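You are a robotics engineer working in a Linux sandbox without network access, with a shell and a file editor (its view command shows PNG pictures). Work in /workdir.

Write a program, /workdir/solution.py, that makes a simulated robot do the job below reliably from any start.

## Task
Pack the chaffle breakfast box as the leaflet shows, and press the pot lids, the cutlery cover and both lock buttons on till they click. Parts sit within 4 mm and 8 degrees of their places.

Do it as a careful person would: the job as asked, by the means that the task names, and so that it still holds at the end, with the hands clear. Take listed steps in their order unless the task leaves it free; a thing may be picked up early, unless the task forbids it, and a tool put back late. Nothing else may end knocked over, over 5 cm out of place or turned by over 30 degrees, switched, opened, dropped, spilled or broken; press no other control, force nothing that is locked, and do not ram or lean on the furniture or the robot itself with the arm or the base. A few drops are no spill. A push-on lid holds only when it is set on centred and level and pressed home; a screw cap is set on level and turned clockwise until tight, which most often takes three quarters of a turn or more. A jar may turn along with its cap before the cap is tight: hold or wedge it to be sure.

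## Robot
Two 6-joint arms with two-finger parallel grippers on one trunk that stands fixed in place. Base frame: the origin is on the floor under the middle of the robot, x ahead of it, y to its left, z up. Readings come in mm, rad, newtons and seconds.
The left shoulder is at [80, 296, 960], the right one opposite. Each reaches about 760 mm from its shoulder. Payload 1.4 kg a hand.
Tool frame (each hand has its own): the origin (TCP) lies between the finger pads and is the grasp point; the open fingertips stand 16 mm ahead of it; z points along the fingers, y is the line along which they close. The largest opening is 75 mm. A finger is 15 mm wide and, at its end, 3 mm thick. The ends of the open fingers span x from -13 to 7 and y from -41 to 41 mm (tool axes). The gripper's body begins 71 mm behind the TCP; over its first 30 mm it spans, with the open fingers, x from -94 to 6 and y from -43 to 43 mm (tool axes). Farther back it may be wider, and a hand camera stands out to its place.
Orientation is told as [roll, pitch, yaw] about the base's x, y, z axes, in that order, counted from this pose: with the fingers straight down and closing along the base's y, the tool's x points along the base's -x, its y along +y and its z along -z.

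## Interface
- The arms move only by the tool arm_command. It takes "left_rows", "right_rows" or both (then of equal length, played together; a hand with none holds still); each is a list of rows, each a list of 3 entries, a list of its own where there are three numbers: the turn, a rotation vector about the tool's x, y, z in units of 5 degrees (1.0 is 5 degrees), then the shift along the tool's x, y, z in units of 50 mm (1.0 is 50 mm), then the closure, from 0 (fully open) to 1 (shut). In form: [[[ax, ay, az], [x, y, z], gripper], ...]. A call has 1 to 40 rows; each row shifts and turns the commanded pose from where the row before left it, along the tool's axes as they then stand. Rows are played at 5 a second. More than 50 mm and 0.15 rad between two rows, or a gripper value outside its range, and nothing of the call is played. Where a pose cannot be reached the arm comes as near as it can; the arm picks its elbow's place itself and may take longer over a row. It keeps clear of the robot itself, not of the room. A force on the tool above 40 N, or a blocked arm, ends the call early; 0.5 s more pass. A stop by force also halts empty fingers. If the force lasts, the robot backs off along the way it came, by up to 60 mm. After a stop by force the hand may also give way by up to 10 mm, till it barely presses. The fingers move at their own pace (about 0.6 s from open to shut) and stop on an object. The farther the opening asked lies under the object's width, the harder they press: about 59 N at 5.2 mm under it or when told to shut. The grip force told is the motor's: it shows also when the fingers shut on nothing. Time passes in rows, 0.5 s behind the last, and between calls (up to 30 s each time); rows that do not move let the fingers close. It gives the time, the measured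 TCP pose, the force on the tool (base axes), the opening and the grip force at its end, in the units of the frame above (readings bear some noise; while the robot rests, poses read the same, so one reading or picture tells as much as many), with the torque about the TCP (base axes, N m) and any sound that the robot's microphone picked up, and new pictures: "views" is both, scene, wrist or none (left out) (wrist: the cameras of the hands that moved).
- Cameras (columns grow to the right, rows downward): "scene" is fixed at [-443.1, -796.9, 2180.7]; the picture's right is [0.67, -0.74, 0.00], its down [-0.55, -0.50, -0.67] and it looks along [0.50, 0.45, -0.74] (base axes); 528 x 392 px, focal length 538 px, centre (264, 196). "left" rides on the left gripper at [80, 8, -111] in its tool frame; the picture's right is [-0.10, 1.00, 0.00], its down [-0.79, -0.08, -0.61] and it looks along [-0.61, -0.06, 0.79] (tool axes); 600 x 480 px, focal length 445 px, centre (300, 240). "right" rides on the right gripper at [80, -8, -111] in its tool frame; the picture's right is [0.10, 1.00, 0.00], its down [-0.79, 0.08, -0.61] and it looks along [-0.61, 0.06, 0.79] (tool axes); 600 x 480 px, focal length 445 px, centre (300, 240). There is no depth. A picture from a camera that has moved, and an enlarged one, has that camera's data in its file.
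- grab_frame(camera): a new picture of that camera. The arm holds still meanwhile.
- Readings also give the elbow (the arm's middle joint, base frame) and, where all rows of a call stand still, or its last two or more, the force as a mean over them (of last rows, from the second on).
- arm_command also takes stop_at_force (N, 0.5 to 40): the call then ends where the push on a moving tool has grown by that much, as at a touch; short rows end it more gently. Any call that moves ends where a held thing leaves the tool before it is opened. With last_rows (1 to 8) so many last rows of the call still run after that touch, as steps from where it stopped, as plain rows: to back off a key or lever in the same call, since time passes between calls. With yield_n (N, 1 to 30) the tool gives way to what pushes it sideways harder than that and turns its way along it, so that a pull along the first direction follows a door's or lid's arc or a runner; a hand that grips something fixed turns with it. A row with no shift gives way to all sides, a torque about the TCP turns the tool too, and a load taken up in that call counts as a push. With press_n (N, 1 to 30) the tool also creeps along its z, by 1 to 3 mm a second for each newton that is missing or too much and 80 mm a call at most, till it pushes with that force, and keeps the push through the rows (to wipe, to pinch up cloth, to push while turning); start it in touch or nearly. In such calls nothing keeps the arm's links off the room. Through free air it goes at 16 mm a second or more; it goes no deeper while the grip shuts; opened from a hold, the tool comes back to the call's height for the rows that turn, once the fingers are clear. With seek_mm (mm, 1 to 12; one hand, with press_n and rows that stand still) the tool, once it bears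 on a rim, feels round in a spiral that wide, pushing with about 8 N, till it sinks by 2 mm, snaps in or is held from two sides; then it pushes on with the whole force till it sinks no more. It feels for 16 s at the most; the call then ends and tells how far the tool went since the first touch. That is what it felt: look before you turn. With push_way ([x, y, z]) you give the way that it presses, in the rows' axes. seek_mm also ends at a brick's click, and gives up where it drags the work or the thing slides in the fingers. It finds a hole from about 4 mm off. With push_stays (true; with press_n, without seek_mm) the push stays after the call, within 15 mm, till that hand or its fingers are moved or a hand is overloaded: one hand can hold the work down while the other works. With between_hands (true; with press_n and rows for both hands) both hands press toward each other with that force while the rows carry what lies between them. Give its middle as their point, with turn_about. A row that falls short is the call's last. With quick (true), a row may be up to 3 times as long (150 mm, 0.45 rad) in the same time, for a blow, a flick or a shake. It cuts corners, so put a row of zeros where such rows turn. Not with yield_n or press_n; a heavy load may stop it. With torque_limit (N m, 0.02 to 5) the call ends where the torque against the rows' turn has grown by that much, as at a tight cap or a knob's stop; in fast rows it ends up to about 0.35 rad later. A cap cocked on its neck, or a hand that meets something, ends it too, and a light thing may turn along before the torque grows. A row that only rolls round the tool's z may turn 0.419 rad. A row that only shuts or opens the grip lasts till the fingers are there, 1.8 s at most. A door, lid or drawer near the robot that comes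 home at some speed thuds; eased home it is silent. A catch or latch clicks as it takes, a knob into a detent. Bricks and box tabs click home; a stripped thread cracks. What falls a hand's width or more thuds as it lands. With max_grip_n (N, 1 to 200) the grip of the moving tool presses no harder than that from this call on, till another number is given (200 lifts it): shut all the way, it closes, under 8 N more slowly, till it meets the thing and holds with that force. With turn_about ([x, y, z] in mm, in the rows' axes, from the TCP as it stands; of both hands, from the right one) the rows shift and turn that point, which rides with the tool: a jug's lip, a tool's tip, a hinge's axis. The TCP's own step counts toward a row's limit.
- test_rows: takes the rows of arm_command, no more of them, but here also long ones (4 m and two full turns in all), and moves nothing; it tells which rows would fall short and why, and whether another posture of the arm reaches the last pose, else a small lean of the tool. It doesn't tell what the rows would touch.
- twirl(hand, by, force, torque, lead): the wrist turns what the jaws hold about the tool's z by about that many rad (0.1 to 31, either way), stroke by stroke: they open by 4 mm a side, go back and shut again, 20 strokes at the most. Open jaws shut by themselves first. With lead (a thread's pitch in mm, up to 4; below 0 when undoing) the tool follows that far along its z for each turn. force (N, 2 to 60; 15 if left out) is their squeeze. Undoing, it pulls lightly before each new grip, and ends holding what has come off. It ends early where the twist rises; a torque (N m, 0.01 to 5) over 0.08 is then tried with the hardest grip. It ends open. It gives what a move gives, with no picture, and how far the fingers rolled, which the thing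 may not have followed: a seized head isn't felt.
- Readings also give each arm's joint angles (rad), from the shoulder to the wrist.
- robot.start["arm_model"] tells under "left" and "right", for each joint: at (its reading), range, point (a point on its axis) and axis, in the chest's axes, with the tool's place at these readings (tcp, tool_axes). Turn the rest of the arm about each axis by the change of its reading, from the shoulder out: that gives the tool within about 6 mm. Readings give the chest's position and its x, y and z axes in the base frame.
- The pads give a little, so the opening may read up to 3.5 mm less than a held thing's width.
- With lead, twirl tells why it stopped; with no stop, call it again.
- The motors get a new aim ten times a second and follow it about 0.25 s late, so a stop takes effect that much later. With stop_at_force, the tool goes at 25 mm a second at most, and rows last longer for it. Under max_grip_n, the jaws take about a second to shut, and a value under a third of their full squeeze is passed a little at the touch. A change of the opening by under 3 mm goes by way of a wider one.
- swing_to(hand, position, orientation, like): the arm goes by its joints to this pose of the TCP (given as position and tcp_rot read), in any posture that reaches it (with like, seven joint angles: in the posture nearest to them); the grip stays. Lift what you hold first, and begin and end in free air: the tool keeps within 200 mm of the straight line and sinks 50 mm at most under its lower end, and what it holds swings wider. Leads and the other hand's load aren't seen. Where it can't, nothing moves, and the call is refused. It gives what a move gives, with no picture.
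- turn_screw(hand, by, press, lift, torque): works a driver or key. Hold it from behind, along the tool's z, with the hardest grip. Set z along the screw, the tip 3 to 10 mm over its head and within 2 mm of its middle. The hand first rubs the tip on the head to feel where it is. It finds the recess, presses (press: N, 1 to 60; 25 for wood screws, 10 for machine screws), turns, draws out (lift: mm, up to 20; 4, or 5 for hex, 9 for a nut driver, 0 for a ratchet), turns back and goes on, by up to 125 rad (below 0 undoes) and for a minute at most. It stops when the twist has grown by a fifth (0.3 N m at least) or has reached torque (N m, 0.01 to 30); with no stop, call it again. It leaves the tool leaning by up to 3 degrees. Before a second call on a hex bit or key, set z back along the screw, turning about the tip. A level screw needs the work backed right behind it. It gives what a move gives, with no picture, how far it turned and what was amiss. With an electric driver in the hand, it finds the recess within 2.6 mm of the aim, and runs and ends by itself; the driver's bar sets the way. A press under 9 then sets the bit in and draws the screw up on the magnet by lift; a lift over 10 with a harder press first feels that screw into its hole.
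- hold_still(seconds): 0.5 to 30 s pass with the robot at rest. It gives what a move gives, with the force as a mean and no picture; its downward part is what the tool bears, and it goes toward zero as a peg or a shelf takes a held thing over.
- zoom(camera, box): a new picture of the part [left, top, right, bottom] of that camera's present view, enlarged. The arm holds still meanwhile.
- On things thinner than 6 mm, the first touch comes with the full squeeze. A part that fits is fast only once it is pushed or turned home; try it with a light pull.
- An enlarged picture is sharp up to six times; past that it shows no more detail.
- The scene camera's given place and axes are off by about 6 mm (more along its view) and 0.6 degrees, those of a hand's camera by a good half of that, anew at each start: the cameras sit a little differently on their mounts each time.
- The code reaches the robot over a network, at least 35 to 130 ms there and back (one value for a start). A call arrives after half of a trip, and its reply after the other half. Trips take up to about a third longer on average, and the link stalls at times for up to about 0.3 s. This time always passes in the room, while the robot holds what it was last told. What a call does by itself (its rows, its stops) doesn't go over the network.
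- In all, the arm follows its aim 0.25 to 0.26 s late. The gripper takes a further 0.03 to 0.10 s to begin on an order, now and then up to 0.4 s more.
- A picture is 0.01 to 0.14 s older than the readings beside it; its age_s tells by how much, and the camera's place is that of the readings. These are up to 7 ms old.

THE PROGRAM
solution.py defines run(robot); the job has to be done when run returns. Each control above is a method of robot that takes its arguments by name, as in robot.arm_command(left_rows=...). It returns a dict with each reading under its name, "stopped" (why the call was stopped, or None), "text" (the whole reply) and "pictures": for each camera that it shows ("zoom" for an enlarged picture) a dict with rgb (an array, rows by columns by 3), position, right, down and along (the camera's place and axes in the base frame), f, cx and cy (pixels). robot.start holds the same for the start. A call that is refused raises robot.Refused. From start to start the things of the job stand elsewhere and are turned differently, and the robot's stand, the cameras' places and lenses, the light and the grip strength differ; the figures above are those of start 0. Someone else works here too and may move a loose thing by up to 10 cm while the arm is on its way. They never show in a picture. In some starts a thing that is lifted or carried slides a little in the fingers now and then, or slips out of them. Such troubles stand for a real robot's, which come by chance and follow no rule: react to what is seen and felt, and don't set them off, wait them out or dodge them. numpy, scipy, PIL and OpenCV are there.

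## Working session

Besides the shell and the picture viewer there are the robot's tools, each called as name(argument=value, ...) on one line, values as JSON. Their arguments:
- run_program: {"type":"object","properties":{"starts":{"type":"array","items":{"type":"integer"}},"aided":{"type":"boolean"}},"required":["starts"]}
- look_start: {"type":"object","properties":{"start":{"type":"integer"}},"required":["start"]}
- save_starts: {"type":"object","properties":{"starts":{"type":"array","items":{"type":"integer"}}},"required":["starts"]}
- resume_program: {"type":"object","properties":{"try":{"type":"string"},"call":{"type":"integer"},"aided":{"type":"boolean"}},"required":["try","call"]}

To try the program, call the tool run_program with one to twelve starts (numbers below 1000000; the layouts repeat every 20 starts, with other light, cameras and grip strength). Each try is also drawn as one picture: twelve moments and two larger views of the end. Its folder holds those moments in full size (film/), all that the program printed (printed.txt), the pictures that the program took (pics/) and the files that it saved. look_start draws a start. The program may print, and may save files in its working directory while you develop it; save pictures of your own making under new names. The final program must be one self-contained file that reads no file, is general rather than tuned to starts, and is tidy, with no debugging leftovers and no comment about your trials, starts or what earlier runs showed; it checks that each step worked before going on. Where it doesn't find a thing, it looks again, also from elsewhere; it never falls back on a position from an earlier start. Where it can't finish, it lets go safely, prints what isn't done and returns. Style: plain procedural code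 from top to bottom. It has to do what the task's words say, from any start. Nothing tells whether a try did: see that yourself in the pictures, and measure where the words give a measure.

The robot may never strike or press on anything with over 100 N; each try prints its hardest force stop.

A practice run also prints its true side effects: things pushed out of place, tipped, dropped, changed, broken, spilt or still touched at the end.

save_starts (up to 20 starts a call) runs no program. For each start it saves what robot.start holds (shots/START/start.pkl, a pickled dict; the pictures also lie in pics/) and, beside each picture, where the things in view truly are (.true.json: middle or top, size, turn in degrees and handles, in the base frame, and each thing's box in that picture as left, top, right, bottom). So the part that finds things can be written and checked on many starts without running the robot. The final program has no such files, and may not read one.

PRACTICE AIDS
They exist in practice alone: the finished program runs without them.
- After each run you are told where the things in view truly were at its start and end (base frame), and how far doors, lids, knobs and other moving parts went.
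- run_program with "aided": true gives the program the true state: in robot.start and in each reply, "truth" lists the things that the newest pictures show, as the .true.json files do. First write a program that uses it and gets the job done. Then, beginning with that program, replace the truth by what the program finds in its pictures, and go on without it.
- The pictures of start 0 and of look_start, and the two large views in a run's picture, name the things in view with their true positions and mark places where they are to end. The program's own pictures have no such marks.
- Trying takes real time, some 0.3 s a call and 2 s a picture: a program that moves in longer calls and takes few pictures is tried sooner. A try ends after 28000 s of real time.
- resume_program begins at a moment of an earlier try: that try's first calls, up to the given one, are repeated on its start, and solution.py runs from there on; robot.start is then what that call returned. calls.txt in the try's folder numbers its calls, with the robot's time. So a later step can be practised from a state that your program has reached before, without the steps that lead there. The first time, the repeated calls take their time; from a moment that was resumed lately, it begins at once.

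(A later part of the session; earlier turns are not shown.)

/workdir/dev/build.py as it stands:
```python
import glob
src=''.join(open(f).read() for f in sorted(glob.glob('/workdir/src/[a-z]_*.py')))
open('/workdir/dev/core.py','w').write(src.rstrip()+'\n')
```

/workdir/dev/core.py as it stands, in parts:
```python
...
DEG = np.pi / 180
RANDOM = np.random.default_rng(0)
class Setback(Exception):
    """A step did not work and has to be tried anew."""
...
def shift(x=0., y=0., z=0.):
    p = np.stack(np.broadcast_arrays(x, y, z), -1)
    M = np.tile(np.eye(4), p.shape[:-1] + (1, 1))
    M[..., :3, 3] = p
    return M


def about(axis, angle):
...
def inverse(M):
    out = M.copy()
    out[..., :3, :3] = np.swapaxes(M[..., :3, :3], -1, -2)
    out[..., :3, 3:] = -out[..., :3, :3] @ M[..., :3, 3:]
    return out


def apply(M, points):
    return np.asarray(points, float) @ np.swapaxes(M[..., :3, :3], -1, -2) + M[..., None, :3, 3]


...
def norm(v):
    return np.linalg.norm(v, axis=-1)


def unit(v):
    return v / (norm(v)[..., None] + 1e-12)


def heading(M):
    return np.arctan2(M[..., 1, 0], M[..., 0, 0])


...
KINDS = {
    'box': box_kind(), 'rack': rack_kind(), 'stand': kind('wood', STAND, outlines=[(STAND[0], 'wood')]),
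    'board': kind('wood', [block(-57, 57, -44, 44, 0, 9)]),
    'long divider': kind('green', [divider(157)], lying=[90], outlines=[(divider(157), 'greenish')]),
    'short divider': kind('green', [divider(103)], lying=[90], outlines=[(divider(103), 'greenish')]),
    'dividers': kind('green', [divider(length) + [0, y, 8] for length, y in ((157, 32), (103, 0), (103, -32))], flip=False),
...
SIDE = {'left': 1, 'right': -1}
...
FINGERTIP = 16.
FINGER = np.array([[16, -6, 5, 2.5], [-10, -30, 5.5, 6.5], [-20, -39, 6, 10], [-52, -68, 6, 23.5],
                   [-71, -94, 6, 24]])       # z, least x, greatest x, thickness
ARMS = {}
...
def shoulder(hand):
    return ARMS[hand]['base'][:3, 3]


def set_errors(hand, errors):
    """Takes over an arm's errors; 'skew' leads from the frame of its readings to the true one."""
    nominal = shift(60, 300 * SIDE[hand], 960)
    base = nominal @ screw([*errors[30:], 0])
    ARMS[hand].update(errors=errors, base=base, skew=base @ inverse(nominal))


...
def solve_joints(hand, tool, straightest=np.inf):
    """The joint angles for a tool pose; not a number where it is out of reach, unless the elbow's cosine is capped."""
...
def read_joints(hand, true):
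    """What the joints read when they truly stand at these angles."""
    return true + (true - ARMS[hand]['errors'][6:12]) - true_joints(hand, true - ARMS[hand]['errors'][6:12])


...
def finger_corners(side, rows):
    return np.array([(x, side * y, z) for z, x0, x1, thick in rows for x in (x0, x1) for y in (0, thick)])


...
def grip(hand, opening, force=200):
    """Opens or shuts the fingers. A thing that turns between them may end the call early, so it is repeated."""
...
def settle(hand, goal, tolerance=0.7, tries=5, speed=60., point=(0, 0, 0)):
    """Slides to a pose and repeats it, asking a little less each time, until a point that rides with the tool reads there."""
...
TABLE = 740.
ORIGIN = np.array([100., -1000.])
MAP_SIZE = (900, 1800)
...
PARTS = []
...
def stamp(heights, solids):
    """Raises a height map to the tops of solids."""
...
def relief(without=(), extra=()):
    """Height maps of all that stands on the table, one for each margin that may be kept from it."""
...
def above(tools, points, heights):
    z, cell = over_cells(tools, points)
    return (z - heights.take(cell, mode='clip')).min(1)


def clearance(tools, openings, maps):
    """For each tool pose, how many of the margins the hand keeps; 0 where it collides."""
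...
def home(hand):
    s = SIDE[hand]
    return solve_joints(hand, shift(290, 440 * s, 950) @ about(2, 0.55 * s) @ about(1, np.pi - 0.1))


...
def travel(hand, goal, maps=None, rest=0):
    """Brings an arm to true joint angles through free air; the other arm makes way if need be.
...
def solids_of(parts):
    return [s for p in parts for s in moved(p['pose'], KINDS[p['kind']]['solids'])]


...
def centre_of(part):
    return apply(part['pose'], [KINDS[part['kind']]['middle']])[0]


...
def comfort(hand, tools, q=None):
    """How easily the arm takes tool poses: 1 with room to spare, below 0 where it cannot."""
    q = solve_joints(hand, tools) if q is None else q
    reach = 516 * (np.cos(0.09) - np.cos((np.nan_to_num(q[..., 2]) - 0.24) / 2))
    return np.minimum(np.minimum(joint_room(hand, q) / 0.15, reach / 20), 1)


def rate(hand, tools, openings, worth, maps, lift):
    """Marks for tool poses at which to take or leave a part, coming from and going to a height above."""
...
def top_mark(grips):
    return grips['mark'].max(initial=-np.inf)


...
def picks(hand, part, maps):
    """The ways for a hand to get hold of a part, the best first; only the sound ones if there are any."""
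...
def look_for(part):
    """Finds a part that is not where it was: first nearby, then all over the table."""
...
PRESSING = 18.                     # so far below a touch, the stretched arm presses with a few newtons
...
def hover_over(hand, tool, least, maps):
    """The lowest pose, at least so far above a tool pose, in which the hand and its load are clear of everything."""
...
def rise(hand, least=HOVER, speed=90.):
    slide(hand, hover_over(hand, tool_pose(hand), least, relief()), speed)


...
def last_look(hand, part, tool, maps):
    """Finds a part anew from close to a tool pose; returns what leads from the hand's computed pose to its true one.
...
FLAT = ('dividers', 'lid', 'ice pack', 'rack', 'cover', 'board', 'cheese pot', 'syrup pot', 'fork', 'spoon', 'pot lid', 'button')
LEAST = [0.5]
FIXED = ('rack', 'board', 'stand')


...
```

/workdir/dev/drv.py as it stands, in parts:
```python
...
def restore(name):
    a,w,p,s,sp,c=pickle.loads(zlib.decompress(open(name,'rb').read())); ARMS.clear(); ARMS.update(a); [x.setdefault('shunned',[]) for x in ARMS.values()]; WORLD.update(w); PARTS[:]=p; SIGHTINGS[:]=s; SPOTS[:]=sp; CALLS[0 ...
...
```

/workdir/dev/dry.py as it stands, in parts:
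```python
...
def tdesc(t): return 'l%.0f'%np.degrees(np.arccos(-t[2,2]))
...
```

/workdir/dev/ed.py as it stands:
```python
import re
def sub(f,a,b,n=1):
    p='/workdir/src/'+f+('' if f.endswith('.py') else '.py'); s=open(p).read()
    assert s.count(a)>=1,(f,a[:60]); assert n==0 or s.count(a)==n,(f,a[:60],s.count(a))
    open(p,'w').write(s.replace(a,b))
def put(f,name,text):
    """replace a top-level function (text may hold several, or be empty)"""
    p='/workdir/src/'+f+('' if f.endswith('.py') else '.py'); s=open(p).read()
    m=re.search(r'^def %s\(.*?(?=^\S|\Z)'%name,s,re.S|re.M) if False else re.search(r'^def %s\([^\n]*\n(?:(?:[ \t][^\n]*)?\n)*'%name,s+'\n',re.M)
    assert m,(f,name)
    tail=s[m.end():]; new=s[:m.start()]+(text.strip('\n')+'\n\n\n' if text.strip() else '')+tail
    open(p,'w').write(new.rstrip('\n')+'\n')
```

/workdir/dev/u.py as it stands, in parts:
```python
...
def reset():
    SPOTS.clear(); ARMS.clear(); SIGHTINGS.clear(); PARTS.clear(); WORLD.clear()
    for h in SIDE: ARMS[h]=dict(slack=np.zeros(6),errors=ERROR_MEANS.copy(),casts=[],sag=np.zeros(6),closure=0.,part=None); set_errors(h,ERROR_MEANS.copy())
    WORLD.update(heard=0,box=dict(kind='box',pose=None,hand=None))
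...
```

```bash
cd /workdir; cat src/c_arm.py; cat dev/drv.py
```

```text
# ---------------------------------------------------------------- the arms

SIDE = {'left': 1, 'right': -1}
OTHER = {'left': 'right', 'right': 'left'}
LOW = np.array([-2.583, -1.536, 0.42, -1.536, 0.25, -2.059])
HIGH = np.array([3.019, 2.059, 3.054, 1.536, 2.89, 2.059])
STICTION = np.array([0.12, 0.4, 0.3, 0.3, 0.25, 0.2]) * DEG
BACKLASH = np.array([0.12, 0.05, 0.05, 0.05, 0.05, 0.05]) * DEG
STIFFNESS = np.array([80, 80, 80, 30, 10, 10]) * 1e3
FULL_OPENING = 75.
FINGERTIP = 16.
FINGER = np.array([[16, -6, 5, 2.5], [-10, -30, 5.5, 6.5], [-20, -39, 6, 10], [-52, -68, 6, 23.5],
                   [-71, -94, 6, 24]])       # z, least x, greatest x, thickness
ARMS = {}
WORLD = {}


def shoulder(hand):
    return ARMS[hand]['base'][:3, 3]


def set_errors(hand, errors):
    """Takes over an arm's errors; 'skew' leads from the frame of its readings to the true one."""
    nominal = shift(60, 300 * SIDE[hand], 960)
    base = nominal @ screw([*errors[30:], 0])
    ARMS[hand].update(errors=errors, base=base, skew=base @ inverse(nominal))


def links(hand, q):
    """The frames of the six joints and of the tool."""
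    s, q = SIDE[hand], np.moveaxis(np.asarray(q, float), -1, 0)
    steps = [ARMS[hand]['base'] @ about(2, -s * q[0]), shift(20) @ about(1, q[1]),
             shift(z=264) @ about(1, q[2] - np.pi / 2), shift(245, 0, 60) @ about(1, q[3] - np.pi / 2),
             shift(z=-74) @ about(0, s * (q[4] - np.pi / 2)), about(2, s * q[5]),
             shift(-44, 0, -166.3) @ about(1, np.pi)]
    return list(itertools.accumulate(steps, np.matmul))


def joint_screws(hand, frames):
    """How each joint moves the tool, as six columns of screws in the base frame."""
    s = SIDE[hand]
    axes = np.array([F[:3, k] * sign for F, k, sign in zip(frames, (2, 1, 1, 1, 0, 2), (-s, 1, 1, 1, s, s))])
    return np.c_[np.cross([F[:3, 3] for F in frames[:6]], axes), axes].T


def solve_joints(hand, tool, straightest=np.inf):
    """The joint angles for a tool pose; not a number where it is out of reach, unless the elbow's cosine is capped."""
    s, tool = SIDE[hand], inverse(ARMS[hand]['base']) @ tool
    wrist = apply(tool, [[-44, 0, -166.3]])[..., 0, :]
    swing = np.arctan2(wrist[..., 1], wrist[..., 0])
    M = about(2, -swing) @ tool @ about(1, np.pi)
    pitch = np.arctan2(M[..., 0, 2], M[..., 2, 2])
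    out, up = norm(wrist[..., :2]) - 20 + 74 * np.sin(pitch), wrist[..., 2] + 74 * np.cos(pitch)
    upper, fore = 264, np.hypot(245, 60)
    with np.errstate(invalid='ignore'):
        bend = np.arccos(np.minimum((out ** 2 + up ** 2 - upper ** 2 - fore ** 2) / (2 * upper * fore), straightest))
    lift = np.arctan2(out, up) - np.arctan2(fore * np.sin(bend), upper + fore * np.cos(bend))
    elbow = bend + np.arctan2(60, 245)
    return np.stack([-s * swing, lift, elbow, pitch - lift - elbow + np.pi,
                     np.pi / 2 - s * np.arcsin(np.clip(M[..., 1, 2], -1, 1)),
                     s * np.arctan2(M[..., 1, 0], M[..., 1, 1])], -1)


def error_terms(hand, q, slack):
    """What a joint's true angle differs by from its reading: offset, sag, backlash, side of the load."""
    F = links(hand, q)
    p = [M[:3, 3] for M in F]
    centres = np.array([p[0], (p[1] + p[2]) / 2, (p[2] + p[3]) / 2, 0.3 * p[3] + 0.7 * p[4], p[4],
                        apply(F[6], [[-44, 0, -90]])[0]])
    force = np.outer([0, 1.47, 0.98, 0.47, 0.4, 0.55], [0, 0, -9.81e-3])
    load = np.cumsum(np.c_[force, np.cross(centres, force)][::-1], 0)[::-1]
    torque = (load * joint_screws(hand, F).T).sum(1)
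    return np.hstack([np.diag(v) for v in (np.ones(6), torque, slack, np.tanh(torque / 0.05))])


def true_joints(hand, q=None):
    arm = ARMS[hand]
    q = arm['q'] if q is None else q
    return q + error_terms(hand, q, arm['slack']) @ arm['errors'][6:30]


def read_joints(hand, true):
    """What the joints read when they truly stand at these angles."""
    return true + (true - ARMS[hand]['errors'][6:12]) - true_joints(hand, true - ARMS[hand]['errors'][6:12])


def tool_pose(hand):
    return links(hand, true_joints(hand))[6]


def joint_room(hand, q):
    """How far true joint angles are from the nearest limit; below zero where they cannot be had."""
    read = q - ARMS[hand]['errors'][6:12]
    room = np.minimum(read - LOW, HIGH - read).min(-1)
    return np.nan_to_num(np.minimum(room, q[..., 2] - LOW[2]), nan=-1.)


def nominal_mount(hand):
    s = SIDE[hand]
    along = unit(np.array([-0.6064, -0.0591 * s, 0.793]))
    down = unit(np.cross(along, [-0.097 * s, 0.9953, 0]))
    M = shift(80.4, 7.8 * s, -111)
    M[:3, :3] = np.c_[np.cross(down, along), down, along]
    return M


def mount(hand):
    return nominal_mount(hand) @ screw(ARMS[hand]['errors'][:6])


def finger_corners(side, rows):
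    return np.array([(x, side * y, z) for z, x0, x1, thick in rows for x in (x0, x1) for y in (0, thick)])


FINGER_SOLIDS = {s: [solid(finger_corners(s, rows), 1.5) for rows in (FINGER[:3], FINGER[2:])] for s in (1, -1)}
BODY = [block(-94, 6, -44, 44, -101, -71), block(-74, -14, -30, 30, -200, -101)]
CAMERA = [block(74, 102, -22, 22, -134, -106), block(-14, 76, -6, 6, -130, -112)]
BODY_SOLIDS = [solid(corners, 4) for corners in (block(-94, 6, -62, 62, -101, -62), BODY[1])]
CAMERA_SOLIDS = [solid(corners, 4) for corners in CAMERA]
LINK_SOLIDS = {1: solid(block(-35, 35, -35, 35, -30, 294)), 2: solid(block(-30, 275, -35, 35, -20, 90)),
               3: solid(block(-35, 35, -35, 35, -100, 30))}


def arm_solids(hand, frames, opening, camera=True):
    parts = BODY_SOLIDS + (CAMERA_SOLIDS if camera else [])
    for s in (1, -1):
        parts = parts + moved(shift(y=s * opening / 2), FINGER_SOLIDS[s])
    return moved(frames[6], parts) + [moved(frames[k], [body])[0] for k, body in LINK_SOLIDS.items() if camera]


def read(reply):
    """Takes over the readings of a reply, and counts the clicks that were heard."""
    WORLD['heard'] += bool(re.search(r'heard:.*(click|snap)', reply.get('text', '')))
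    for hand, arm in ARMS.items():
        if hand + '_position' in reply:
            M = shift(*reply[hand + '_position'])
            M[:3, :3] = Rotation.from_euler('xyz', reply[hand + '_tcp_rot']).as_matrix()
            q = solve_joints(hand, arm['skew'] @ M @ about(1, np.pi), 0.9999)
            arm['slack'] = np.clip(arm['slack'] + (q - arm.get('q', q)) / BACKLASH, -1, 1)
            arm.update(q=q, opening=reply[hand + '_opening'], force=np.array(reply[hand + '_wrist_force']))
    return reply


def resync(hand):
    """Sets the commanded pose to the one that is read, so that it is known again."""
    arm, robot = ARMS[hand], WORLD['robot']
    arm['aim'] = arm['q'].copy()
    M = inverse(arm['skew']) @ links(hand, arm['aim'])[6] @ about(1, np.pi)
    try:
        read(robot.swing_to(hand=hand, position=M[:3, 3].tolist(),
                            orientation=Rotation.from_matrix(M[:3, :3]).as_euler('xyz').tolist()))
    except robot.Refused:
        pass


def send(hand, path=(), rest=0, closing=0., **options):
    """Plays commanded joint angles, one set a row, and then some rows at rest; the fingers close by so many mm meanwhile."""
    arm = ARMS[hand]
    path = [arm['aim']] + list(path)
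    path = np.array(path + [path[-1]] * rest)
    tools = links(hand, path)[6]
    steps = unscrew(inverse(tools[:-1]) @ tools[1:])
    closures = np.clip(arm['closure'] + np.linspace(0, closing / FULL_OPENING, len(steps)), 0, 1).tolist()
    rows = [[(v[3:] / (5 * DEG)).round(6).tolist(), (v[:3] / 50).round(6).tolist(), closure] for v, closure in zip(steps, closures)]
    arm['closure'] = closures[-1]
    for first in range(0, len(rows), 40):
        try:
            reply = read(WORLD['robot'].arm_command(**{hand + '_rows': rows[first:first + 40]}, **options))
        except WORLD['robot'].Refused as refusal:
            raise Setback(f'the {hand} arm refused a move') from refusal
        arm['aim'] = path[min(first + 40, len(rows))]
        if reply['stopped'] or 'out of reach' in reply['text']:
            arm['shunned'].append(tools[-1])
            resync(hand)
            raise Setback(f'the {hand} arm stopped: {reply["stopped"] or "out of reach"}')
    return reply


def in_rows(hand, corners, pace, gently=False):
    """Cuts a path through joint angles into rows, at a share of the greatest speed; gently eases in and out."""
    dense = np.vstack([np.linspace(a, b, 25)[1:] for a, b in zip(corners, corners[1:])])
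    dense = np.vstack([corners[0], dense])
    tools = links(hand, dense)[6]
    steps = unscrew(inverse(tools[:-1]) @ tools[1:])
    cost = np.max([norm(steps[:, :3]) / 48, norm(steps[:, 3:]) / 0.143, abs(np.diff(dense, axis=0)).max(1) / 0.25], 0)
    done = np.r_[0, np.cumsum(cost + 1e-9)] / pace
    marks = np.linspace(0, done[-1], int(done[-1]) + 2)[1:]
    if gently:
        marks = np.convolve(np.r_[0, 0, marks, done[-1], done[-1]], np.ones(3) / 3, 'valid')
    return np.array([np.interp(marks, done, column) for column in dense.T]).T


def grip(hand, opening, force=200):
    """Opens or shuts the fingers. A thing that turns between them may end the call early, so it is repeated."""
    ARMS[hand]['closure'] = float(np.clip(1 - opening / FULL_OPENING, 0, 1))
    try:
        send(hand, rest=1, max_grip_n=force)
    except Setback:
        send(hand, rest=1, max_grip_n=force)


def straight(hand, start, goal, pieces=6):
    """True joint angles along the straight way between two tool poses."""
    step = unscrew(inverse(start) @ goal)
    return solve_joints(hand, start @ screw(np.linspace(0, 1, pieces + 1)[:, None] * step))


def slide(hand, goal, speed=60., **options):
    """Moves the tool straight to a pose (speed in mm/s), with each joint led by its friction."""
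    arm = ARMS[hand]
    way = straight(hand, tool_pose(hand), goal)
    if joint_room(hand, way[1:]).min() < -0.03:
        raise Setback(f'the {hand} arm cannot go straight there')
    way = way + np.linspace(arm['q'] - way[0], read_joints(hand, way[-1]) - way[-1], len(way))
    rows = in_rows(hand, way, min(speed / 240, 0.8))
    lead = STICTION * np.tanh(np.diff(rows, axis=0, prepend=way[:1]) / (0.15 * DEG))
    rows = np.clip(rows + lead + arm['sag'], LOW - [0, 0, 0.06, 0, 0, 0], HIGH)
    send(hand, np.vstack([in_rows(hand, [arm['aim'], rows[0]], 1.), rows[1:]]), **options)
    return lead[-1]


def settle(hand, goal, tolerance=0.7, tries=5, speed=60., point=(0, 0, 0)):
    """Slides to a pose and repeats it, asking a little less each time, until a point that rides with the tool reads there."""
    arm = ARMS[hand]
    for done in range(tries):
        lead = slide(hand, goal, speed)
        miss = (apply(tool_pose(hand), [point]) - apply(goal, [point]))[0]
        if norm(miss) > 18:
            break
        arm['sag'] = np.clip(0.6 * arm['sag'] + 0.4 * (arm['aim'] - lead - arm['q']), -1.5 * DEG, 1.5 * DEG)
        if norm(miss * [1, 1, 0.6]) < tolerance * (1 + 0.04 * done ** 2):
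            break
    return miss
"""development driver: logging, checkpoints, debug pictures"""
import sys; sys.path.insert(0,'/workdir/dev')
from u import *
import resource, core, u, functools, traceback, glob, zlib, json, re
START=os.getcwd().split('start')[-1]; CALLS=[0]; DEPTH=[0]
def L(*a):
    with open('log.txt','a') as f: print('%6.1f c%d p%d'%(WORLD.get('t') or 0,CALLS[0],len(u.LOG)),' '*DEPTH[0]+' '.join(x if isinstance(x,str) else '%.2f'%x if isinstance(x,float) else str(x) for x in a),file=f)
class Counting:
    def __init__(s,r): s.r=r; s.start=r.start; s.Refused=r.Refused
    def __getattr__(s,n):
        f=getattr(s.r,n)
        def g(**k):
            CALLS[0]+=1
            try: r=f(**k)
            except s.Refused as e: L('REFUSED',n,str(e)[:300]); raise
            tx=r.get('text','')
            extra=[l for l in tx.split('\n') if l.strip() and not re.match(r'(stops so far|t:|left_|right_|\w+ joints allow|chest|picture|truth|\s*(left|right|zoom|scene):)',l)]
            if extra and n not in('grab_frame','zoom','swing_to'): L('TEXT',' | '.join(extra)[:400], *(['q']+[str(r[h+'_joint angles']) for h in SIDE if h+'_rows' in k] if 'reach' in tx else []))
            if 'truth' in r and r['truth']: WORLD['truth']=r['truth']
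            return r
        return g
def wrap(name,pre=None,post=None):
    f=getattr(core,name)
    @functools.wraps(f)
    def g(*a,**k):
        if pre: L(name,*pre(*a,**k)); DEPTH[0]+=1
        try: r=f(*a,**k)
        finally: DEPTH[0]-=bool(pre)
        if post:
            o=post(r,*a,**k)
            if o is not None: L(name+' ->',*o)
        return r
    setattr(core,name,g)
def sd(M): v=unscrew(M); return str(np.r_[v[:3],v[3:]/DEG].round(1))
def tdesc(t): return 'lean%.0f roll%.0f'%(np.degrees(np.arccos(-t[2,2])),np.degrees(np.arcsin(abs(t[2,1]))))
def snap(views,parts,tag):
    ims=[draw(v,[(KINDS[p['kind']],p['pose'],(255,0,255) if k==len(parts)-1 else (0,255,255)) for k,p in enumerate(parts)]) for v in views]
    os.makedirs('dbg',exist_ok=True)
    for v,im in zip(views,ims): cv2.imwrite('dbg/%03d.jpg'%v.get('n',0),im[...,::-1],[cv2.IMWRITE_JPEG_QUALITY,88])
def true_rel(part):
    T=WORLD.get('truth') or []; b=[t for t in T if t['name']=='breakfast box']; box=WORLD['box']['pose']
    c=[t for t in T if NAMES.get(t['name'],t['name'])==part['kind']]
    if not b or not c: return ''
    B=shift(*b[0]['centre'][:2],740)@about(2,b[0]['yaw']*DEG); mine=apply(inverse(box),[centre_of(part)])[0]
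    e=min((apply(inverse(B),[t['centre']])[0]-mine for t in c),key=norm); return 'truth-mine '+str(e.round(1))
def hooks():
    record()
    oo=core.observe
    def observe(views,things):
        core.update_held(); b=[p['pose'].copy() for p,_ in things]; r=oo(views,things)
        L('observe',*['%s s%.2f d%s'%(p['kind'],s,sd(inverse(B)@p['pose'])) for (p,_),s,B in zip(things,r[1],b)],'warp',*[sd(inverse(tool_pose(v['hand']))@r[0][v['hand']]@tool_pose(v['hand'])) for v in views[-1:]],true_rel(things[-1][0]))
        snap(views,[p for p,_ in things],'o'); return r
    core.observe=observe
    sh=core.find_in_hand
    def still_held(part,views,*a):
        g=part['grasp'].copy(); r=sh(part,views,*a); core.update_held(); snap(views,[part],'h')
        if not r or abs(g-part['grasp']).max()>0: L('in_hand',r,'slid',sd(part['grasp']@inverse(g)))
        return r
    core.find_in_hand=still_held
    wrap('grab',lambda h,p,g:(h,p['kind'],centre_of(p).round(),'mark',float(g['mark'][0]),'which',g['which'][0],'span %.0f'%g['span'][0],'' if g['sound'][0] else 'UNSOUND',tdesc(p['pose']@g['tool'][0]),'at',g['grip'][0][:3,3].round(),'slant',str((unscrew(g['tool'][0]@inverse(g['grip'][0]))[3:]/DEG).round())),lambda r,h,p,g:('opening',ARMS[h]['opening']))
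    wrap('set_down',lambda p,t,w,b=None:(p['hand'],p['kind'],t['poses'](w)[0][:3,3].round(),'drop',float(t['drop'](w)[0]),tdesc(t['poses'](w)[0]@inverse(p['grasp']))))
    wrap('hand_over',lambda p,plan:(p['hand'],p['kind'],plan['pose'][:3,3].round(),plan['taken']['grip'][0][:3,3].round(),'mark',float(plan['mark'])))
    wrap('look_for',lambda p:(p['kind'],),lambda r,p:(centre_of(p).round(),p['pose'][2,:3].round(2)))
    wrap('find_box',lambda:(),lambda r:(WORLD['box']['pose'][:3,3].round(),))
    wrap('recover',lambda t:SETBACKS.__setitem__(0,SETBACKS[0]+1) or ('!!!',str(t) if isinstance(t,Setback) else ''.join(traceback.format_exception(t))[-900:],[a['opening'] for a in ARMS.values()]))
    wrap('press_home',lambda p:(p['kind'],),lambda r,p:(r,)); wrap('find_anyhow',None,lambda r,n,*a:(n,[(p[:3,3].round(),p[2,:3].round(2)) for p in r]))
    wrap('let_go',None,lambda r,h,s:(ARMS[h]['opening'],) if s==3 else None)
    ol=core.look_from
    def look_from(*a):
        if WORLD['t']>LIMIT[0]: raise TimeUp()
        return ol(*a)
    core.look_from=look_from
    wrap('lower',None,lambda r,h,g,hs,*a:(np.round(hs,1),'left',float(r),'F',ARMS[h]['force'].round(),'xy',(tool_pose(h)-g)[:2,3].round(1)))
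    wrap('settle',None,lambda r,h,g,tol=0.7,*a,**k:(r.round(1),) if norm(r)>tol*1.4 else None)
    wrap('drag',lambda h,t,l,p:(l['kind'],sd(inverse(l['pose'])@p),tdesc(t)),lambda r,h,t,l,p:(centre_of(l).round(),)); wrap('press',lambda h,g,p,n:(h,),lambda r,h,g,p,n:(WORLD['heard']-n,(apply(tool_pose(h),[p])-apply(g,[p]))[0].round(1)))
    wrap('find_again',None,lambda r,p,v,*a:(p['kind'],r,centre_of(p).round(),float(heading(p['pose'])/DEG)))
    os_=core.send
    def send(hand,*a,**k):
        q0=ARMS[hand]['q'].copy(); a0=ARMS[hand]['aim'].copy(); r=os_(hand,*a,**k)
        with open('sends.pkl','ab') as f: pickle.dump((hand,q0,a0,ARMS[hand]['aim'],ARMS[hand]['q'],ARMS[hand]['force'],sys._getframe(1).f_code.co_name,sys._getframe(2).f_code.co_name,ARMS[hand]['part'] and ARMS[hand]['part']['kind']),f)
        return r
    core.send=send
    wrap('tip_in',lambda h,p,P,g,m:(),lambda r,h,p,P,g,m:(None,) if r is None else (tdesc(r[0]),r[1][:3,3].round(),'opening',ARMS[h]['opening'],(tool_pose(h)-r[0])[:3,3].round(1)))
    wrap('refit_riders',None,lambda r,p,v:[(x['lost'],round(float(unscrew(inverse(p['pose'])@x['pose'])[3]/DEG))) for x in riders(p) if not x.get('done')])
    wrap('draw_near',lambda p:(p['kind'],centre_of(p).round(),p['pose'][2,:3].round(1),round(float(heading(p['pose'])/DEG))),lambda r,p:(centre_of(p).round(),p['pose'][2,:3].round(1),round(float(heading(p['pose'])/DEG))))
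    wrap('slide',None,lambda r,h,g,*a,**k:(tdesc(g),(tool_pose(h)-g)[:3,3].round(1),ARMS[h]['force'].round()) if sys._getframe(2).f_code.co_name in('draw_near','tip_in') else None)
    wrap('way_down',None,lambda r,*a:(float(top_mark(r)),))
    wrap('box_goal',None,lambda r:(WORLD['box']['pose'][:2,3].round(),r[0][:2,3].round(),[p['kind'] for p in r[1]]))
    wrap('seat_error',None,lambda r,p,s:(p['kind'],r[0].round(1),float(r[1])))
def checkpoint(step):
    WORLD['step']=step; core.read(WORLD['robot'].hold_still(seconds=0.5))
    b=zlib.compress(pickle.dumps((ARMS,{k:v for k,v in WORLD.items() if k!='robot'},PARTS,SIGHTINGS,SPOTS,CALLS[0])),1)
    open('/workdir/ck/%s_%.1f.ck'%(START,WORLD['t']),'wb').write(b); L('=== CHECKPOINT step',step,'call',CALLS[0],'cpu %.0f'%time.process_time(),'rss',resource.getrusage(0).ru_maxrss//1024,time.strftime('%H:%M'))
def restore(name):
    a,w,p,s,sp,c=pickle.loads(zlib.decompress(open(name,'rb').read())); ARMS.clear(); ARMS.update(a); [x.setdefault('shunned',[]) for x in ARMS.values()]; WORLD.update(w); PARTS[:]=p; SIGHTINGS[:]=s; SPOTS[:]=sp; CALLS[0]=c
def setup(robot):
    hooks(); robot=Counting(robot); t=robot.start['t']
    if t>1:
        restore(min(glob.glob('/workdir/ck/%s_*.ck'%START),key=lambda f:abs(float(f.split('_')[-1][:-3])-t))); WORLD['robot']=robot; core.read(robot.start)
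    return robot
class TimeUp(Exception): pass
def prepare(robot):
    robot=setup(robot); core.print=lambda *a:None
    if robot.start['t']<1:
        core.begin(robot); WORLD['tag']='cal'; core.make_ready(); WORLD['tag']='work'; checkpoint(0)
        d='/workdir/states/start%d'%(int(START)%20); os.makedirs(d,exist_ok=True); save_state(d+'/state.pkl')
def main(robot,steps=range(20),limit=1400):
    k=-1; failed=[]; LIMIT[0]=limit
    try:
        prepare(robot)
        for k in [k for k in steps if k>=WORLD['step']]:
            L('##### STEP',k,STEPS[k][0])
            try: core.persist(core.do_step,*STEPS[k],tries=TRIES[0])
            except TROUBLES as e:
                L('GIVING UP STEP',k,str(e)); failed.append((k,str(e))); core.make_safe()
                if k in(0,10,11,14): break
                bad=[p for p in PARTS if p['kind']==STEPS[k][0] and not p.get('done')]
                bad=max(bad,key=lambda p:(p['pose'] is None,bool(p.get('lost')),p['pose'] is not None and norm(centre_of(p)-shoulder('left')))); bad.update(done=True,lost=False)
                if bad['pose'] is None: PARTS[:]=[p for p in PARTS if p is not bad]
            checkpoint(k+1)
        core.make_safe(); print('ended, setbacks',SETBACKS[0],'failed',failed)
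    except TimeUp: L('TIME UP',k); print('time up at',k,failed)
    except Exception: L(traceback.format_exc()[-1500:]); print('FAILED',k)
TRIES=[6]; SETBACKS=[0]; LIMIT=[1e9]

def far(robot,kinds=('chaffle','ice pack'),least=660,seed=None):
    """pick the farthest parts and park them"""
    try:
        prepare(robot)
        if seed is not None: core.RANDOM.bit_generator.state=np.random.default_rng(seed).bit_generator.state
        LIMIT[0]=WORLD['t']+400; res=[]
        for p in list(PARTS):
            d=min(norm((centre_of(p)-shoulder(h))[:2]) for h in SIDE)
            if p['kind'] in kinds and d>least and not p.get('done'):
                L('##### FAR',p['kind'],d); n=SETBACKS[0]
                try: core.persist(core.deliver,p,lambda maps:core.parking(p,maps,list(SIDE)),tries=3); res.append((p['kind'],round(d),'ok',SETBACKS[0]-n))
                except TROUBLES as e: L('GIVING UP',str(e)); res.append((p['kind'],round(d),str(e))); core.make_safe(); p['lost']=False
        print(res)
    except TimeUp: print('time up')
    except Exception: L(traceback.format_exc()[-1500:]); print('FAILED')
```

```bash
cd /workdir; cat > /tmp/k8.py <<'EOF'
import sys; sys.path.insert(0,'/workdir/dev')
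from dry import *
import glob,drv
for s in sys.argv[1].split(','):
    reset(); drv.restore(sorted(glob.glob('/workdir/ck/%s_*.ck'%s))[0]); W['t']=0
    for h,a in ARMS.items(): set_errors(h,a['errors']); a.update(q=read_joints(h,home(h)),sag=np.zeros(6),opening=75.); a['aim']=a['q'].copy()
    print(s,[(p['kind'],centre_of(p).round()[:2].tolist(),round(heading(p['pose'])/DEG)) for p in PARTS if centre_of(p)[0]>600])
    print(shoulder('left'),shoulder('right'))
    for z in (3,12,24,46):
      best=0
      for lean in np.arange(0.5,1.4,0.05):
        for roll in (0,1.57):
          r=np.arange(600,800,2.)
          T=about(1,-lean)@about(2,roll)@about(1,np.pi); T=shift(*(shoulder('left')[:2]),0)@shift(r,0,TABLE+z)@T@shift(z=-16)
          ok=comfort('left',T)>0
          low=(T[0,2,3]+(T[0,2,:3]@np.vstack(BODY+CAMERA).T).min())-TABLE
          if ok.any() and low>4 and r[ok].max()>best: best=r[ok].max(); bl=(lean,roll,low)
      print(z,best,bl)
EOF
python3 /tmp/k8.py 46,39,32
```

```text
46 [('stand', [635.0, 250.0], -84), ('chaffle', [775.0, 144.0], 77), ('sausage', [692.0, 401.0], 167), ('long divider', [667.0, 253.0], -84), ('short divider', [635.0, 250.0], -84), ('short divider', [603.0, 246.0], -84)]
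[ 54.62 299.92 957.56] [  65.38 -299.92  956.04]
3 746.0 (np.float64(1.0500000000000005), 1.57, np.float64(8.117926828159966))
12 756.0 (np.float64(1.1500000000000006), 1.57, np.float64(7.372445569590468))
24 762.0 (np.float64(1.2500000000000007), 1.57, np.float64(9.673201305223529))
46 768.0 (np.float64(1.3000000000000007), 1.57, np.float64(26.871247531859808))
39 [('stand', [739.0, 111.0], -76), ('lid', [607.0, -383.0], -88), ('ice pack', [717.0, 280.0], -130), ('chaffle', [802.0, 369.0], 116), ('long divider', [770.0, 119.0], -76), ('short divider', [739.0, 111.0], -76), ('short divider', [708.0, 103.0], -76)]
[ 58.27 301.25 959.26] [  63.47 -301.27  957.23]
3 746.0 (np.float64(1.0500000000000005), 1.57, np.float64(8.117926828159966))
12 756.0 (np.float64(1.1500000000000006), 1.57, np.float64(7.372445569590468))
24 762.0 (np.float64(1.2500000000000007), 1.57, np.float64(9.673201305223529))
46 768.0 (np.float64(1.3000000000000007), 1.57, np.float64(26.871247531859808))
32 [('stand', [643.0, 369.0], -92), ('lid', [612.0, -176.0], 90), ('ice pack', [813.0, 351.0], -72), ('long divider', [675.0, 368.0], -92), ('short divider', [643.0, 369.0], -92), ('short divider', [611.0, 370.0], -92)]
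[ 66.17 300.86 957.88] [  55.55 -300.86  959.14]
3 746.0 (np.float64(1.0500000000000005), 1.57, np.float64(8.117926828159966))
12 756.0 (np.float64(1.1500000000000006), 1.57, np.float64(7.372445569590468))
24 762.0 (np.float64(1.2500000000000007), 1.57, np.float64(9.673201305223529))
46 768.0 (np.float64(1.3000000000000007), 1.57, np.float64(26.871247531859808))
```

```bash
cd /workdir; for s in 46 39 32 41 37 48 43; do echo "== $s"; sed -n '/FAR/,$p' runs/027_start$s/log.txt | grep -E "FAR|grab |tip_in|!!!" | cut -c1-200 | head -12; done; sed -n 1,126p src/b_models.py | grep -nE "chaffle|ice pack|stand|def kind|hull|cloud" | cut -c1-220
```

```text
== 46
 132.0 c75 p34 ##### FAR chaffle 736.91
 132.0 c75 p34 recover !!! no hand can get hold of the chaffle [75.1, 75.1]
 151.0 c85 p39 recover !!! no hand can get hold of the chaffle [75.1, 75.1]
== 39
 142.3 c77 p35 ##### FAR chaffle 746.51
 142.3 c77 p35 grab left chaffle [802. 369. 763.] mark -1.29 which 0 span 32 UNSOUND lean57 roll51 at [-1.  0. 35.] slant [-51.   0.  15.]
 173.4 c96 p39 recover !!! the fingers met something beside the chaffle [55.0, 75.1]
 173.4 c96 p39 grab left chaffle [802. 368. 762.] mark -3.35 which 0 span 29 UNSOUND lean55 roll47 at [13.  0. 33.] slant [-47.  -0.  17.]
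 214.2 c117 p44 recover !!! the fingers met something beside the chaffle [51.8, 75.1]
 214.2 c117 p44 grab left chaffle [803. 368. 762.] mark -2.96 which 0 span 30 UNSOUND lean65 roll44 at [ 7.  0. 36.] slant [-45.  -0.  24.]
 233.3 c131 p45  tip_in
== 32
 140.5 c79 p36 ##### FAR ice pack 748.54
 140.5 c79 p36 recover !!! no hand can get hold of the ice pack [74.9, 75.1]
 159.5 c89 p41 grab left ice pack [815. 350. 766.] mark -4.33 which 0 span 42 UNSOUND lean67 roll46 at [-33.   0.  37.] slant [ 52.  -0. -40.]
 174.7 c99 p42  tip_in
 174.7 c99 p42  tip_in -> None
 180.7 c101 p42 recover !!! the fingers did not shut on the ice pack [65.0, 75.1]
 182.3 c102 p42 grab left ice pack [801. 353. 766.] mark 0.45 which 0 span 42 UNSOUND lean63 roll33 at [11.  0. 41.] slant [ 34.  -0. -22.]
== 41
 132.5 c77 p35 ##### FAR ice pack 690.98
 132.5 c77 p35 grab left ice pack [747. 337. 767.] mark 12.96 which 0 span 24  lean50 roll0 at [27.  0. 45.] slant [0. 0. 0.]
 144.9 c85 p36 grab -> opening 23.40
 158.1 c95 p38 ##### FAR chaffle 709.10
 158.1 c95 p38 grab left chaffle [762. 224. 763.] mark 0.01 which 0 span 51 UNSOUND lean58 roll9 at [ 4.  0. 37.] slant [-11.   0. -61.]
 177.1 c104 p39 grab -> opening 12.50
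== 37
 143.1 c77 p35 ##### FAR chaffle 728.86
 143.1 c77 p35 grab left chaffle [779. 160. 763.] mark 1.42 which 0 span 31 UNSOUND lean64 roll43 at [-7.  0. 31.] slant [-44.   0. -11.]
 159.5 c88 p36  tip_in
 164.7 c91 p36  tip_in -> lean60 roll46 [-1.  0. 23.] opening 21.60 [-0.2 -1.9  0.2]
 166.1 c92 p36 grab -> opening 12.70
== 48
 131.9 c73 p33 ##### FAR ice pack 723.78
 131.9 c73 p33 grab left ice pack [780. 150. 767.] mark 1.01 which 0 span 47 UNSOUND lean51 roll44 at [ 3.  0. 41.] slant [-45.   0. -18.]
 145.2 c82 p34  tip_in
 149.3 c85 p34  tip_in -> lean48 roll42 [ 3.  0. 37.] opening 29.30 [ 9.4 -2.5 21.2]
 150.3 c86 p34 grab -> opening 26.70
 167.2 c99 p36 ##### FAR chaffle 709.51
 167.2 c99 p36 grab left chaffle [781. 305. 763.] mark 1.53 which 0 span 30 UNSOUND lean60 roll44 at [-8.  0. 33.] slant [-44.   0.   3.]
 188.9 c112 p37  tip_in
 193.6 c115 p37  tip_in -> lean57 roll42 [13.  0. 20.] opening 17.40 [ 0.7 -2.6  2.6]
 194.7 c116 p37 grab -> opening 12.90
== 43
 131.1 c77 p35 ##### FAR ice pack 738.80
 131.1 c77 p35 grab left ice pack [785. 371. 766.] mark -0.89 which 0 span 53 UNSOUND lean64 roll40 at [-0.  0. 36.] slant [-43.   0.  32.]
 151.0 c92 p36  tip_in
 157.5 c95 p36  tip_in -> lean63 roll38 [ 4.  0. 36.] opening 29.90 [ 7.6  3.1 19.4]
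 158.4 c96 p36 grab -> opening 27.00
13:def kind(colour, pieces, lines=(), spin=None, flip=True, lying=(), **more):
14:    """A part of convex pieces that stands on its origin; lines are further edges to be seen on it.
19:    hull = np.vstack(pieces)
20:    size, middle = np.ptp(hull, axis=0), (hull.min(0) + hull.max(0)) / 2
25:    rests[:, 2, 3] -= apply(rests, hull)[..., 2].min(1)
26:    few = hull[np.unique((hull @ (directions(-3, -1, 0, 1, 3) / size).T).argmax(0))]
27:    cloud = np.vstack([few] + [(few + np.roll(few, k, 0)) / 2 for k in (1, 3)])
28:    return {'colour': colour, 'sign': (colour, 0.5), 'solids': [solid(corners, -0.3) for corners in pieces], 'hull': few, 'cloud': cloud,
69:                outlines=outlines, hull=block(-a, a, -b, b, 0, RIM))
76:def chaffle_kind():
93:    return kind('teal', [plate] + tabs + walls, outlines=[(c, 'teal') for c in [plate] + tabs] + [(c, None) for c in lines], hull=plate)
98:    return kind(colour, pieces, flip=False, hull=block(-71, 71, -5.4, 5.4, 0, 8))
107:BEARERS = ('rack', 'board', 'stand', 'lid', 'cover')
111:    'box': box_kind(), 'rack': rack_kind(), 'stand': kind('wood', STAND, outlines=[(STAND[0], 'wood')]),
116:    'sausage': sausage_kind(), 'chaffle': chaffle_kind(), 'lid': lid_kind(),
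117:    'ice pack': kind('blue', [rounded(block(-41.7, 41.7, -7.6, 7.6, 4.3, 48.7), 4.3)], lying=[90]),
```

```bash
cd /workdir; cat > /tmp/p1.py <<'EOF'
import sys; sys.path.insert(0,'/workdir/dev')
from ed import *
put('j_handling','draw_near','''def leaning_tools(away, count):
    """Tool poses that lean the way the arm reaches, with the lowest of the shut fingertips at the origin."""
    yaw, lean, roll = RANDOM.uniform([-0.6, 0.3, -2.1], [0.6, 1.3, 2.1], (count, 3)).T
    tools = about(2, np.arctan2(away[1], away[0]) + yaw) @ about(1, -lean) @ about(2, roll) @ about(1, np.pi)
    tips = apply(tools, finger_corners(1, FINGER[:1]))
    return shift(*-tips[..., :2].mean(1).T, -tips[..., 2].min(1)) @ tools


def sweeps(part, away, count):
    """Strokes through the end of a part, which swing that end toward the arm: their tool poses, ways and worth."""
    tools, points = leaning_tools(away, count), apply(part['pose'], KINDS[part['kind']]['hull'])
    beyond, gap, height, course = RANDOM.uniform([4, 9, 3, 0.3], [20, 22, 28, 0.8], (count, 4)).T
    ahead, top = unit(tools[:, :2, 2]), points[:, 2].max() - TABLE
    sideways = ahead[:, ::-1] * [-1, 1] * RANDOM.choice([-1, 1], (count, 1))
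    corners = points[((sideways - 0.3 * ahead) @ points[:, :2].T).argmin(1), :2]
    tools = shift(*(corners + beyond[:, None] * ahead - gap[:, None] * sideways).T, TABLE + height) @ tools
    touch, lever = (height - beyond * tools[:, 2, 2] / norm(tools[:, :2, 2])) / top, (centre_of(part)[:2] - corners) @ away
    ways = np.cos(course)[:, None] * sideways - np.sin(course)[:, None] * ahead
    worth = np.minimum(beyond, 14) / 3 - 6 * touch - 5 * ways @ away + np.minimum(lever, 5) / 6
    serves = (touch < 0.75) & ((tools[:, :2, 0] * sideways).sum(1) > -0.05) & (ways @ away < -0.25)
    return tools, np.c_[ways * (gap + 70)[:, None], 0 * gap], np.where(serves, worth, -np.inf)


def pulls(part, away, count):
    """Strokes that press on top of a part and draw it lengthwise toward the arm: their tool poses, ways and worth."""
    heights, along = np.zeros(MAP_SIZE, np.float32), part['pose'][:2, 0]
    stamp(heights, solids_of([part]))
    inside = cv2.distanceTransform((heights > heights.max() - 3).astype(np.uint8), cv2.DIST_L2, 3)
    spots = np.argwhere(inside > 0.6 * inside.max())
    spots = spots[RANDOM.integers(len(spots), size=count)] + ORIGIN
    course = RANDOM.uniform(-1, 1, count) * (0.1 if part['pose'][2, 2] > 0.9 else 0.8)
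    ways = about(2, course)[:, :2, :2] @ (-along * np.sign(along @ away)) * RANDOM.uniform(30, 70, (count, 1))
    tools = shift(*spots.T, heights.max()) @ leaning_tools(away, count)
    return tools, np.c_[ways, 0 * course], -(ways @ away) / 10 - norm(spots - centre_of(part)[:2]) / 15


def draw_near(part):
    """Brings a part that is too far for a grip nearer, with a stroke of the shut fingertips."""
    hand = min(SIDE, key=lambda h: norm(centre_of(part) - shoulder(h)))
    away, maps = unit((centre_of(part) - shoulder(hand))[:2]), relief([part])
    crosswise = abs(part['pose'][:2, 0] @ away) < CROSSWISE[0]
    tools, ways, worth = (sweeps if crosswise else pulls)(part, away, 40000)
    marks = rate(hand, shift(z=1 if crosswise else 6) @ tools, 0., worth, relief(), 25)
    some = np.flatnonzero(np.isfinite(marks))
    for share in (0.25, 0.5, 0.75, 1):
        moves = shift(*ways[some].T * share)
        marks[some] -= 2 * (above(shift(z=4) @ moves @ part['pose'], KINDS[part['kind']]['cloud'], maps[0]) < 0)
        marks[some] -= 2.5 * (clearance(moves @ tools[some], np.zeros(len(some)), maps) == 0)
        marks[some[comfort(hand, moves @ tools[some]) < 0]] = -np.inf
    if not np.isfinite(marks.max()):
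        raise Setback(f'no hand can get at the {part["kind"]}')
    tool, way, before, maps = tools[marks.argmax()], ways[marks.argmax()], centre_of(part), relief()
    shares = np.linspace(0, 1, 11)
    blocked = clearance(shift(*way[:, None] * shares) @ tool, 0 * shares, relief([part])) == 0
    way, push = way * (shares[max(blocked.argmax() - 1, 0)] if blocked.any() else 1), [0, 0, 0 if crosswise else -PRESSING]
    grip(hand, 0)
    warp = last_look(hand, part, tool, maps)
    tool = inverse(warp) @ shift(*centre_of(part) - before) @ tool
    travel(hand, solve_joints(hand, hover_over(hand, tool, 25, maps)), maps)
    settle(hand, shift(z=1 if crosswise else 10) @ tool, 1.5, 3, point=(0, 0, FINGERTIP))
    part['lost'] = True
    for share in (0.05, 1):
        slide(hand, shift(*way * share + push) @ tool, 30.)
    slide(hand, shift(*way * (0.85 if crosswise else 1) + [0, 0, 6]) @ tool)
    rise(hand, 60)
    look_for(part)
    part['lost'] = False
''')
sub('k_job',"LEAST = [0.5]\n","LEAST = [0.5]\nCROSSWISE = [0.6]\n")
EOF
python3 /tmp/p1.py; python3 dev/build.py; cat > /tmp/k7.py <<'EOF'
import sys; sys.path.insert(0,'/workdir/dev')
from dry import *
import glob,drv
for s in sys.argv[1].split(','):
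    reset(); drv.restore(sorted(glob.glob('/workdir/ck/%s_*.ck'%s))[0]); W['t']=0
    PARTS[:]=[p for p in PARTS if 'divider' not in p['kind']]
    for h,a in ARMS.items(): set_errors(h,a['errors']); a.update(q=read_joints(h,home(h)),sag=np.zeros(6),opening=75.); a['aim']=a['q'].copy()
    core.look_for=lambda p:None
    osl=core.slide
    def slide(h,g,*a,**k):
        if sys._getframe(1).f_code.co_name=='draw_near': print('   ',drv.tdesc(g),'yaw %.0f'%np.degrees(np.arctan2(g[1,2],g[0,2])),(apply(g,[[0,0,16]])[0]-[*centre_of(p)[:2],740]).round(),'comfort %.2f'%comfort(h,g))
        return osl(h,g,*a,**k)
    core.slide=slide
    for p in list(PARTS):
        d=min(norm((centre_of(p)-shoulder(h))[:2]) for h in SIDE)
        if p['kind'] in('chaffle','ice pack') and d>700:
            p0=p['pose'].copy(); sg=np.sign(p['pose'][:2,1]@(centre_of(p)-shoulder('left'))[:2]); w=KINDS[p['kind']]['size'][1]/2
            flat=shift(0,-sg*w,0)@about(0,sg*np.pi/2)@shift(0,sg*w,0)
            aw=(centre_of(p)-shoulder('left'))[:2]; rad=shift(*p0[:3,3])@about(2,np.arctan2(aw[1],aw[0])+0.5)
            for tag,P in (('as is',p0),('flat',p0@flat),('radial',rad),('radial flat',shift(-30)@rad@flat)):
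                p['pose']=P
                g=picks('left',p,relief())
                print(s,p['kind'],tag,centre_of(p).round(),round(heading(P)/DEG),'pick %.1f'%top_mark(g),g['sound'][:1]); t=time.time()
                try: core.draw_near(p)
                except Setback as e: print(e)
                print('  %.1f s'%(time.time()-t))
            p['pose']=p0
    core.slide=osl
EOF
python3 /tmp/k7.py 46,39,32
```

```text
46 chaffle as is [775. 144. 763.] 77 pick -1.6 [False]
    lean56 roll56 yaw 3 [22. 59. 30.] comfort 0.16
    lean56 roll56 yaw 3 [-8. -0. 30.] comfort 1.00
    lean56 roll56 yaw 3 [-3.  9. 36.] comfort 1.00
  0.6 s
46 chaffle flat [746. 151. 746.] 77 pick -inf []
no hand can get at the chaffle
  0.2 s
46 chaffle radial [775. 144. 763.] 16 pick 0.8 [False]
    lean59 roll59 yaw -7 [-5. -5. 30.] comfort 0.93
    lean59 roll59 yaw -7 [-69. -19.  30.] comfort 1.00
    lean59 roll59 yaw -7 [-69. -19.  54.] comfort 1.00
  0.7 s
46 chaffle radial flat [737. 173. 746.] 16 pick -inf []
    lean43 roll43 yaw 6 [-2.  0. -4.] comfort 1.00
    lean43 roll43 yaw 6 [-67.  -4.  -4.] comfort 1.00
    lean43 roll43 yaw 6 [-67.  -4.  20.] comfort 1.00
  0.8 s
39 chaffle as is [802. 369. 763.] 116 pick -1.3 [False]
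    lean60 roll60 yaw 30 [-17.  62.  19.] comfort 0.94
    lean60 roll60 yaw 30 [-41. -20.  19.] comfort 0.85
    lean60 roll60 yaw 30 [-37.  -7.  25.] comfort 0.94
  0.7 s
39 chaffle flat [775. 356. 746.] 116 pick -inf []
    lean52 roll52 yaw 26 [-4. 69.  6.] comfort 0.87
    lean52 roll52 yaw 26 [-31. -13.   6.] comfort 0.76
    lean52 roll52 yaw 26 [-27.  -0.  12.] comfort 0.86
  0.6 s
39 chaffle radial [802. 369. 763.] 34 pick 0.8 [False]
    lean61 roll61 yaw 24 [-4. -1. 31.] comfort 0.88
    lean61 roll61 yaw 24 [-58. -31.  31.] comfort 1.00
    lean61 roll61 yaw 24 [-58. -31.  55.] comfort 1.00
  0.8 s
39 chaffle radial flat [755. 394. 746.] 34 pick -inf []
    lean45 roll45 yaw 25 [-4. -1. -3.] comfort 1.00
    lean45 roll45 yaw 25 [-66.  -5.  -3.] comfort 1.00
    lean45 roll45 yaw 25 [-66.  -5.  21.] comfort 1.00
  0.9 s
32 ice pack as is [813. 351. 767.] -72 pick -1.8 [False]
    lean58 roll56 yaw 32 [-17.  56.  20.] comfort 0.47
    lean58 roll56 yaw 32 [-35. -21.  20.] comfort 1.00
    lean58 roll56 yaw 32 [-32.  -9.  26.] comfort 1.00
  0.6 s
32 ice pack flat [776. 339. 752.] -72 pick -inf []
    lean51 roll45 yaw -9 [ -9. -66.  10.] comfort 1.00
    lean51 roll45 yaw -9 [ -9. -66.  10.] comfort 1.00
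    lean51 roll45 yaw -9 [ -9. -66.  16.] comfort 1.00
  0.6 s
32 ice pack radial [813. 351. 767.] 32 pick 3.4 [ True]
    lean66 roll57 yaw -18 [-4. -6. 37.] comfort 0.77
    lean66 roll57 yaw -18 [-61. -36.  37.] comfort 1.00
    lean66 roll57 yaw -18 [-61. -36.  61.] comfort 1.00
  0.8 s
32 ice pack radial flat [804. 318. 752.] 32 pick -inf []
    lean57 roll54 yaw -27 [-13.  -2.   7.] comfort 0.66
    lean57 roll54 yaw -27 [-72.  -6.   7.] comfort 1.00
    lean57 roll54 yaw -27 [-72.  -6.  31.] comfort 1.00
  0.8 s
```

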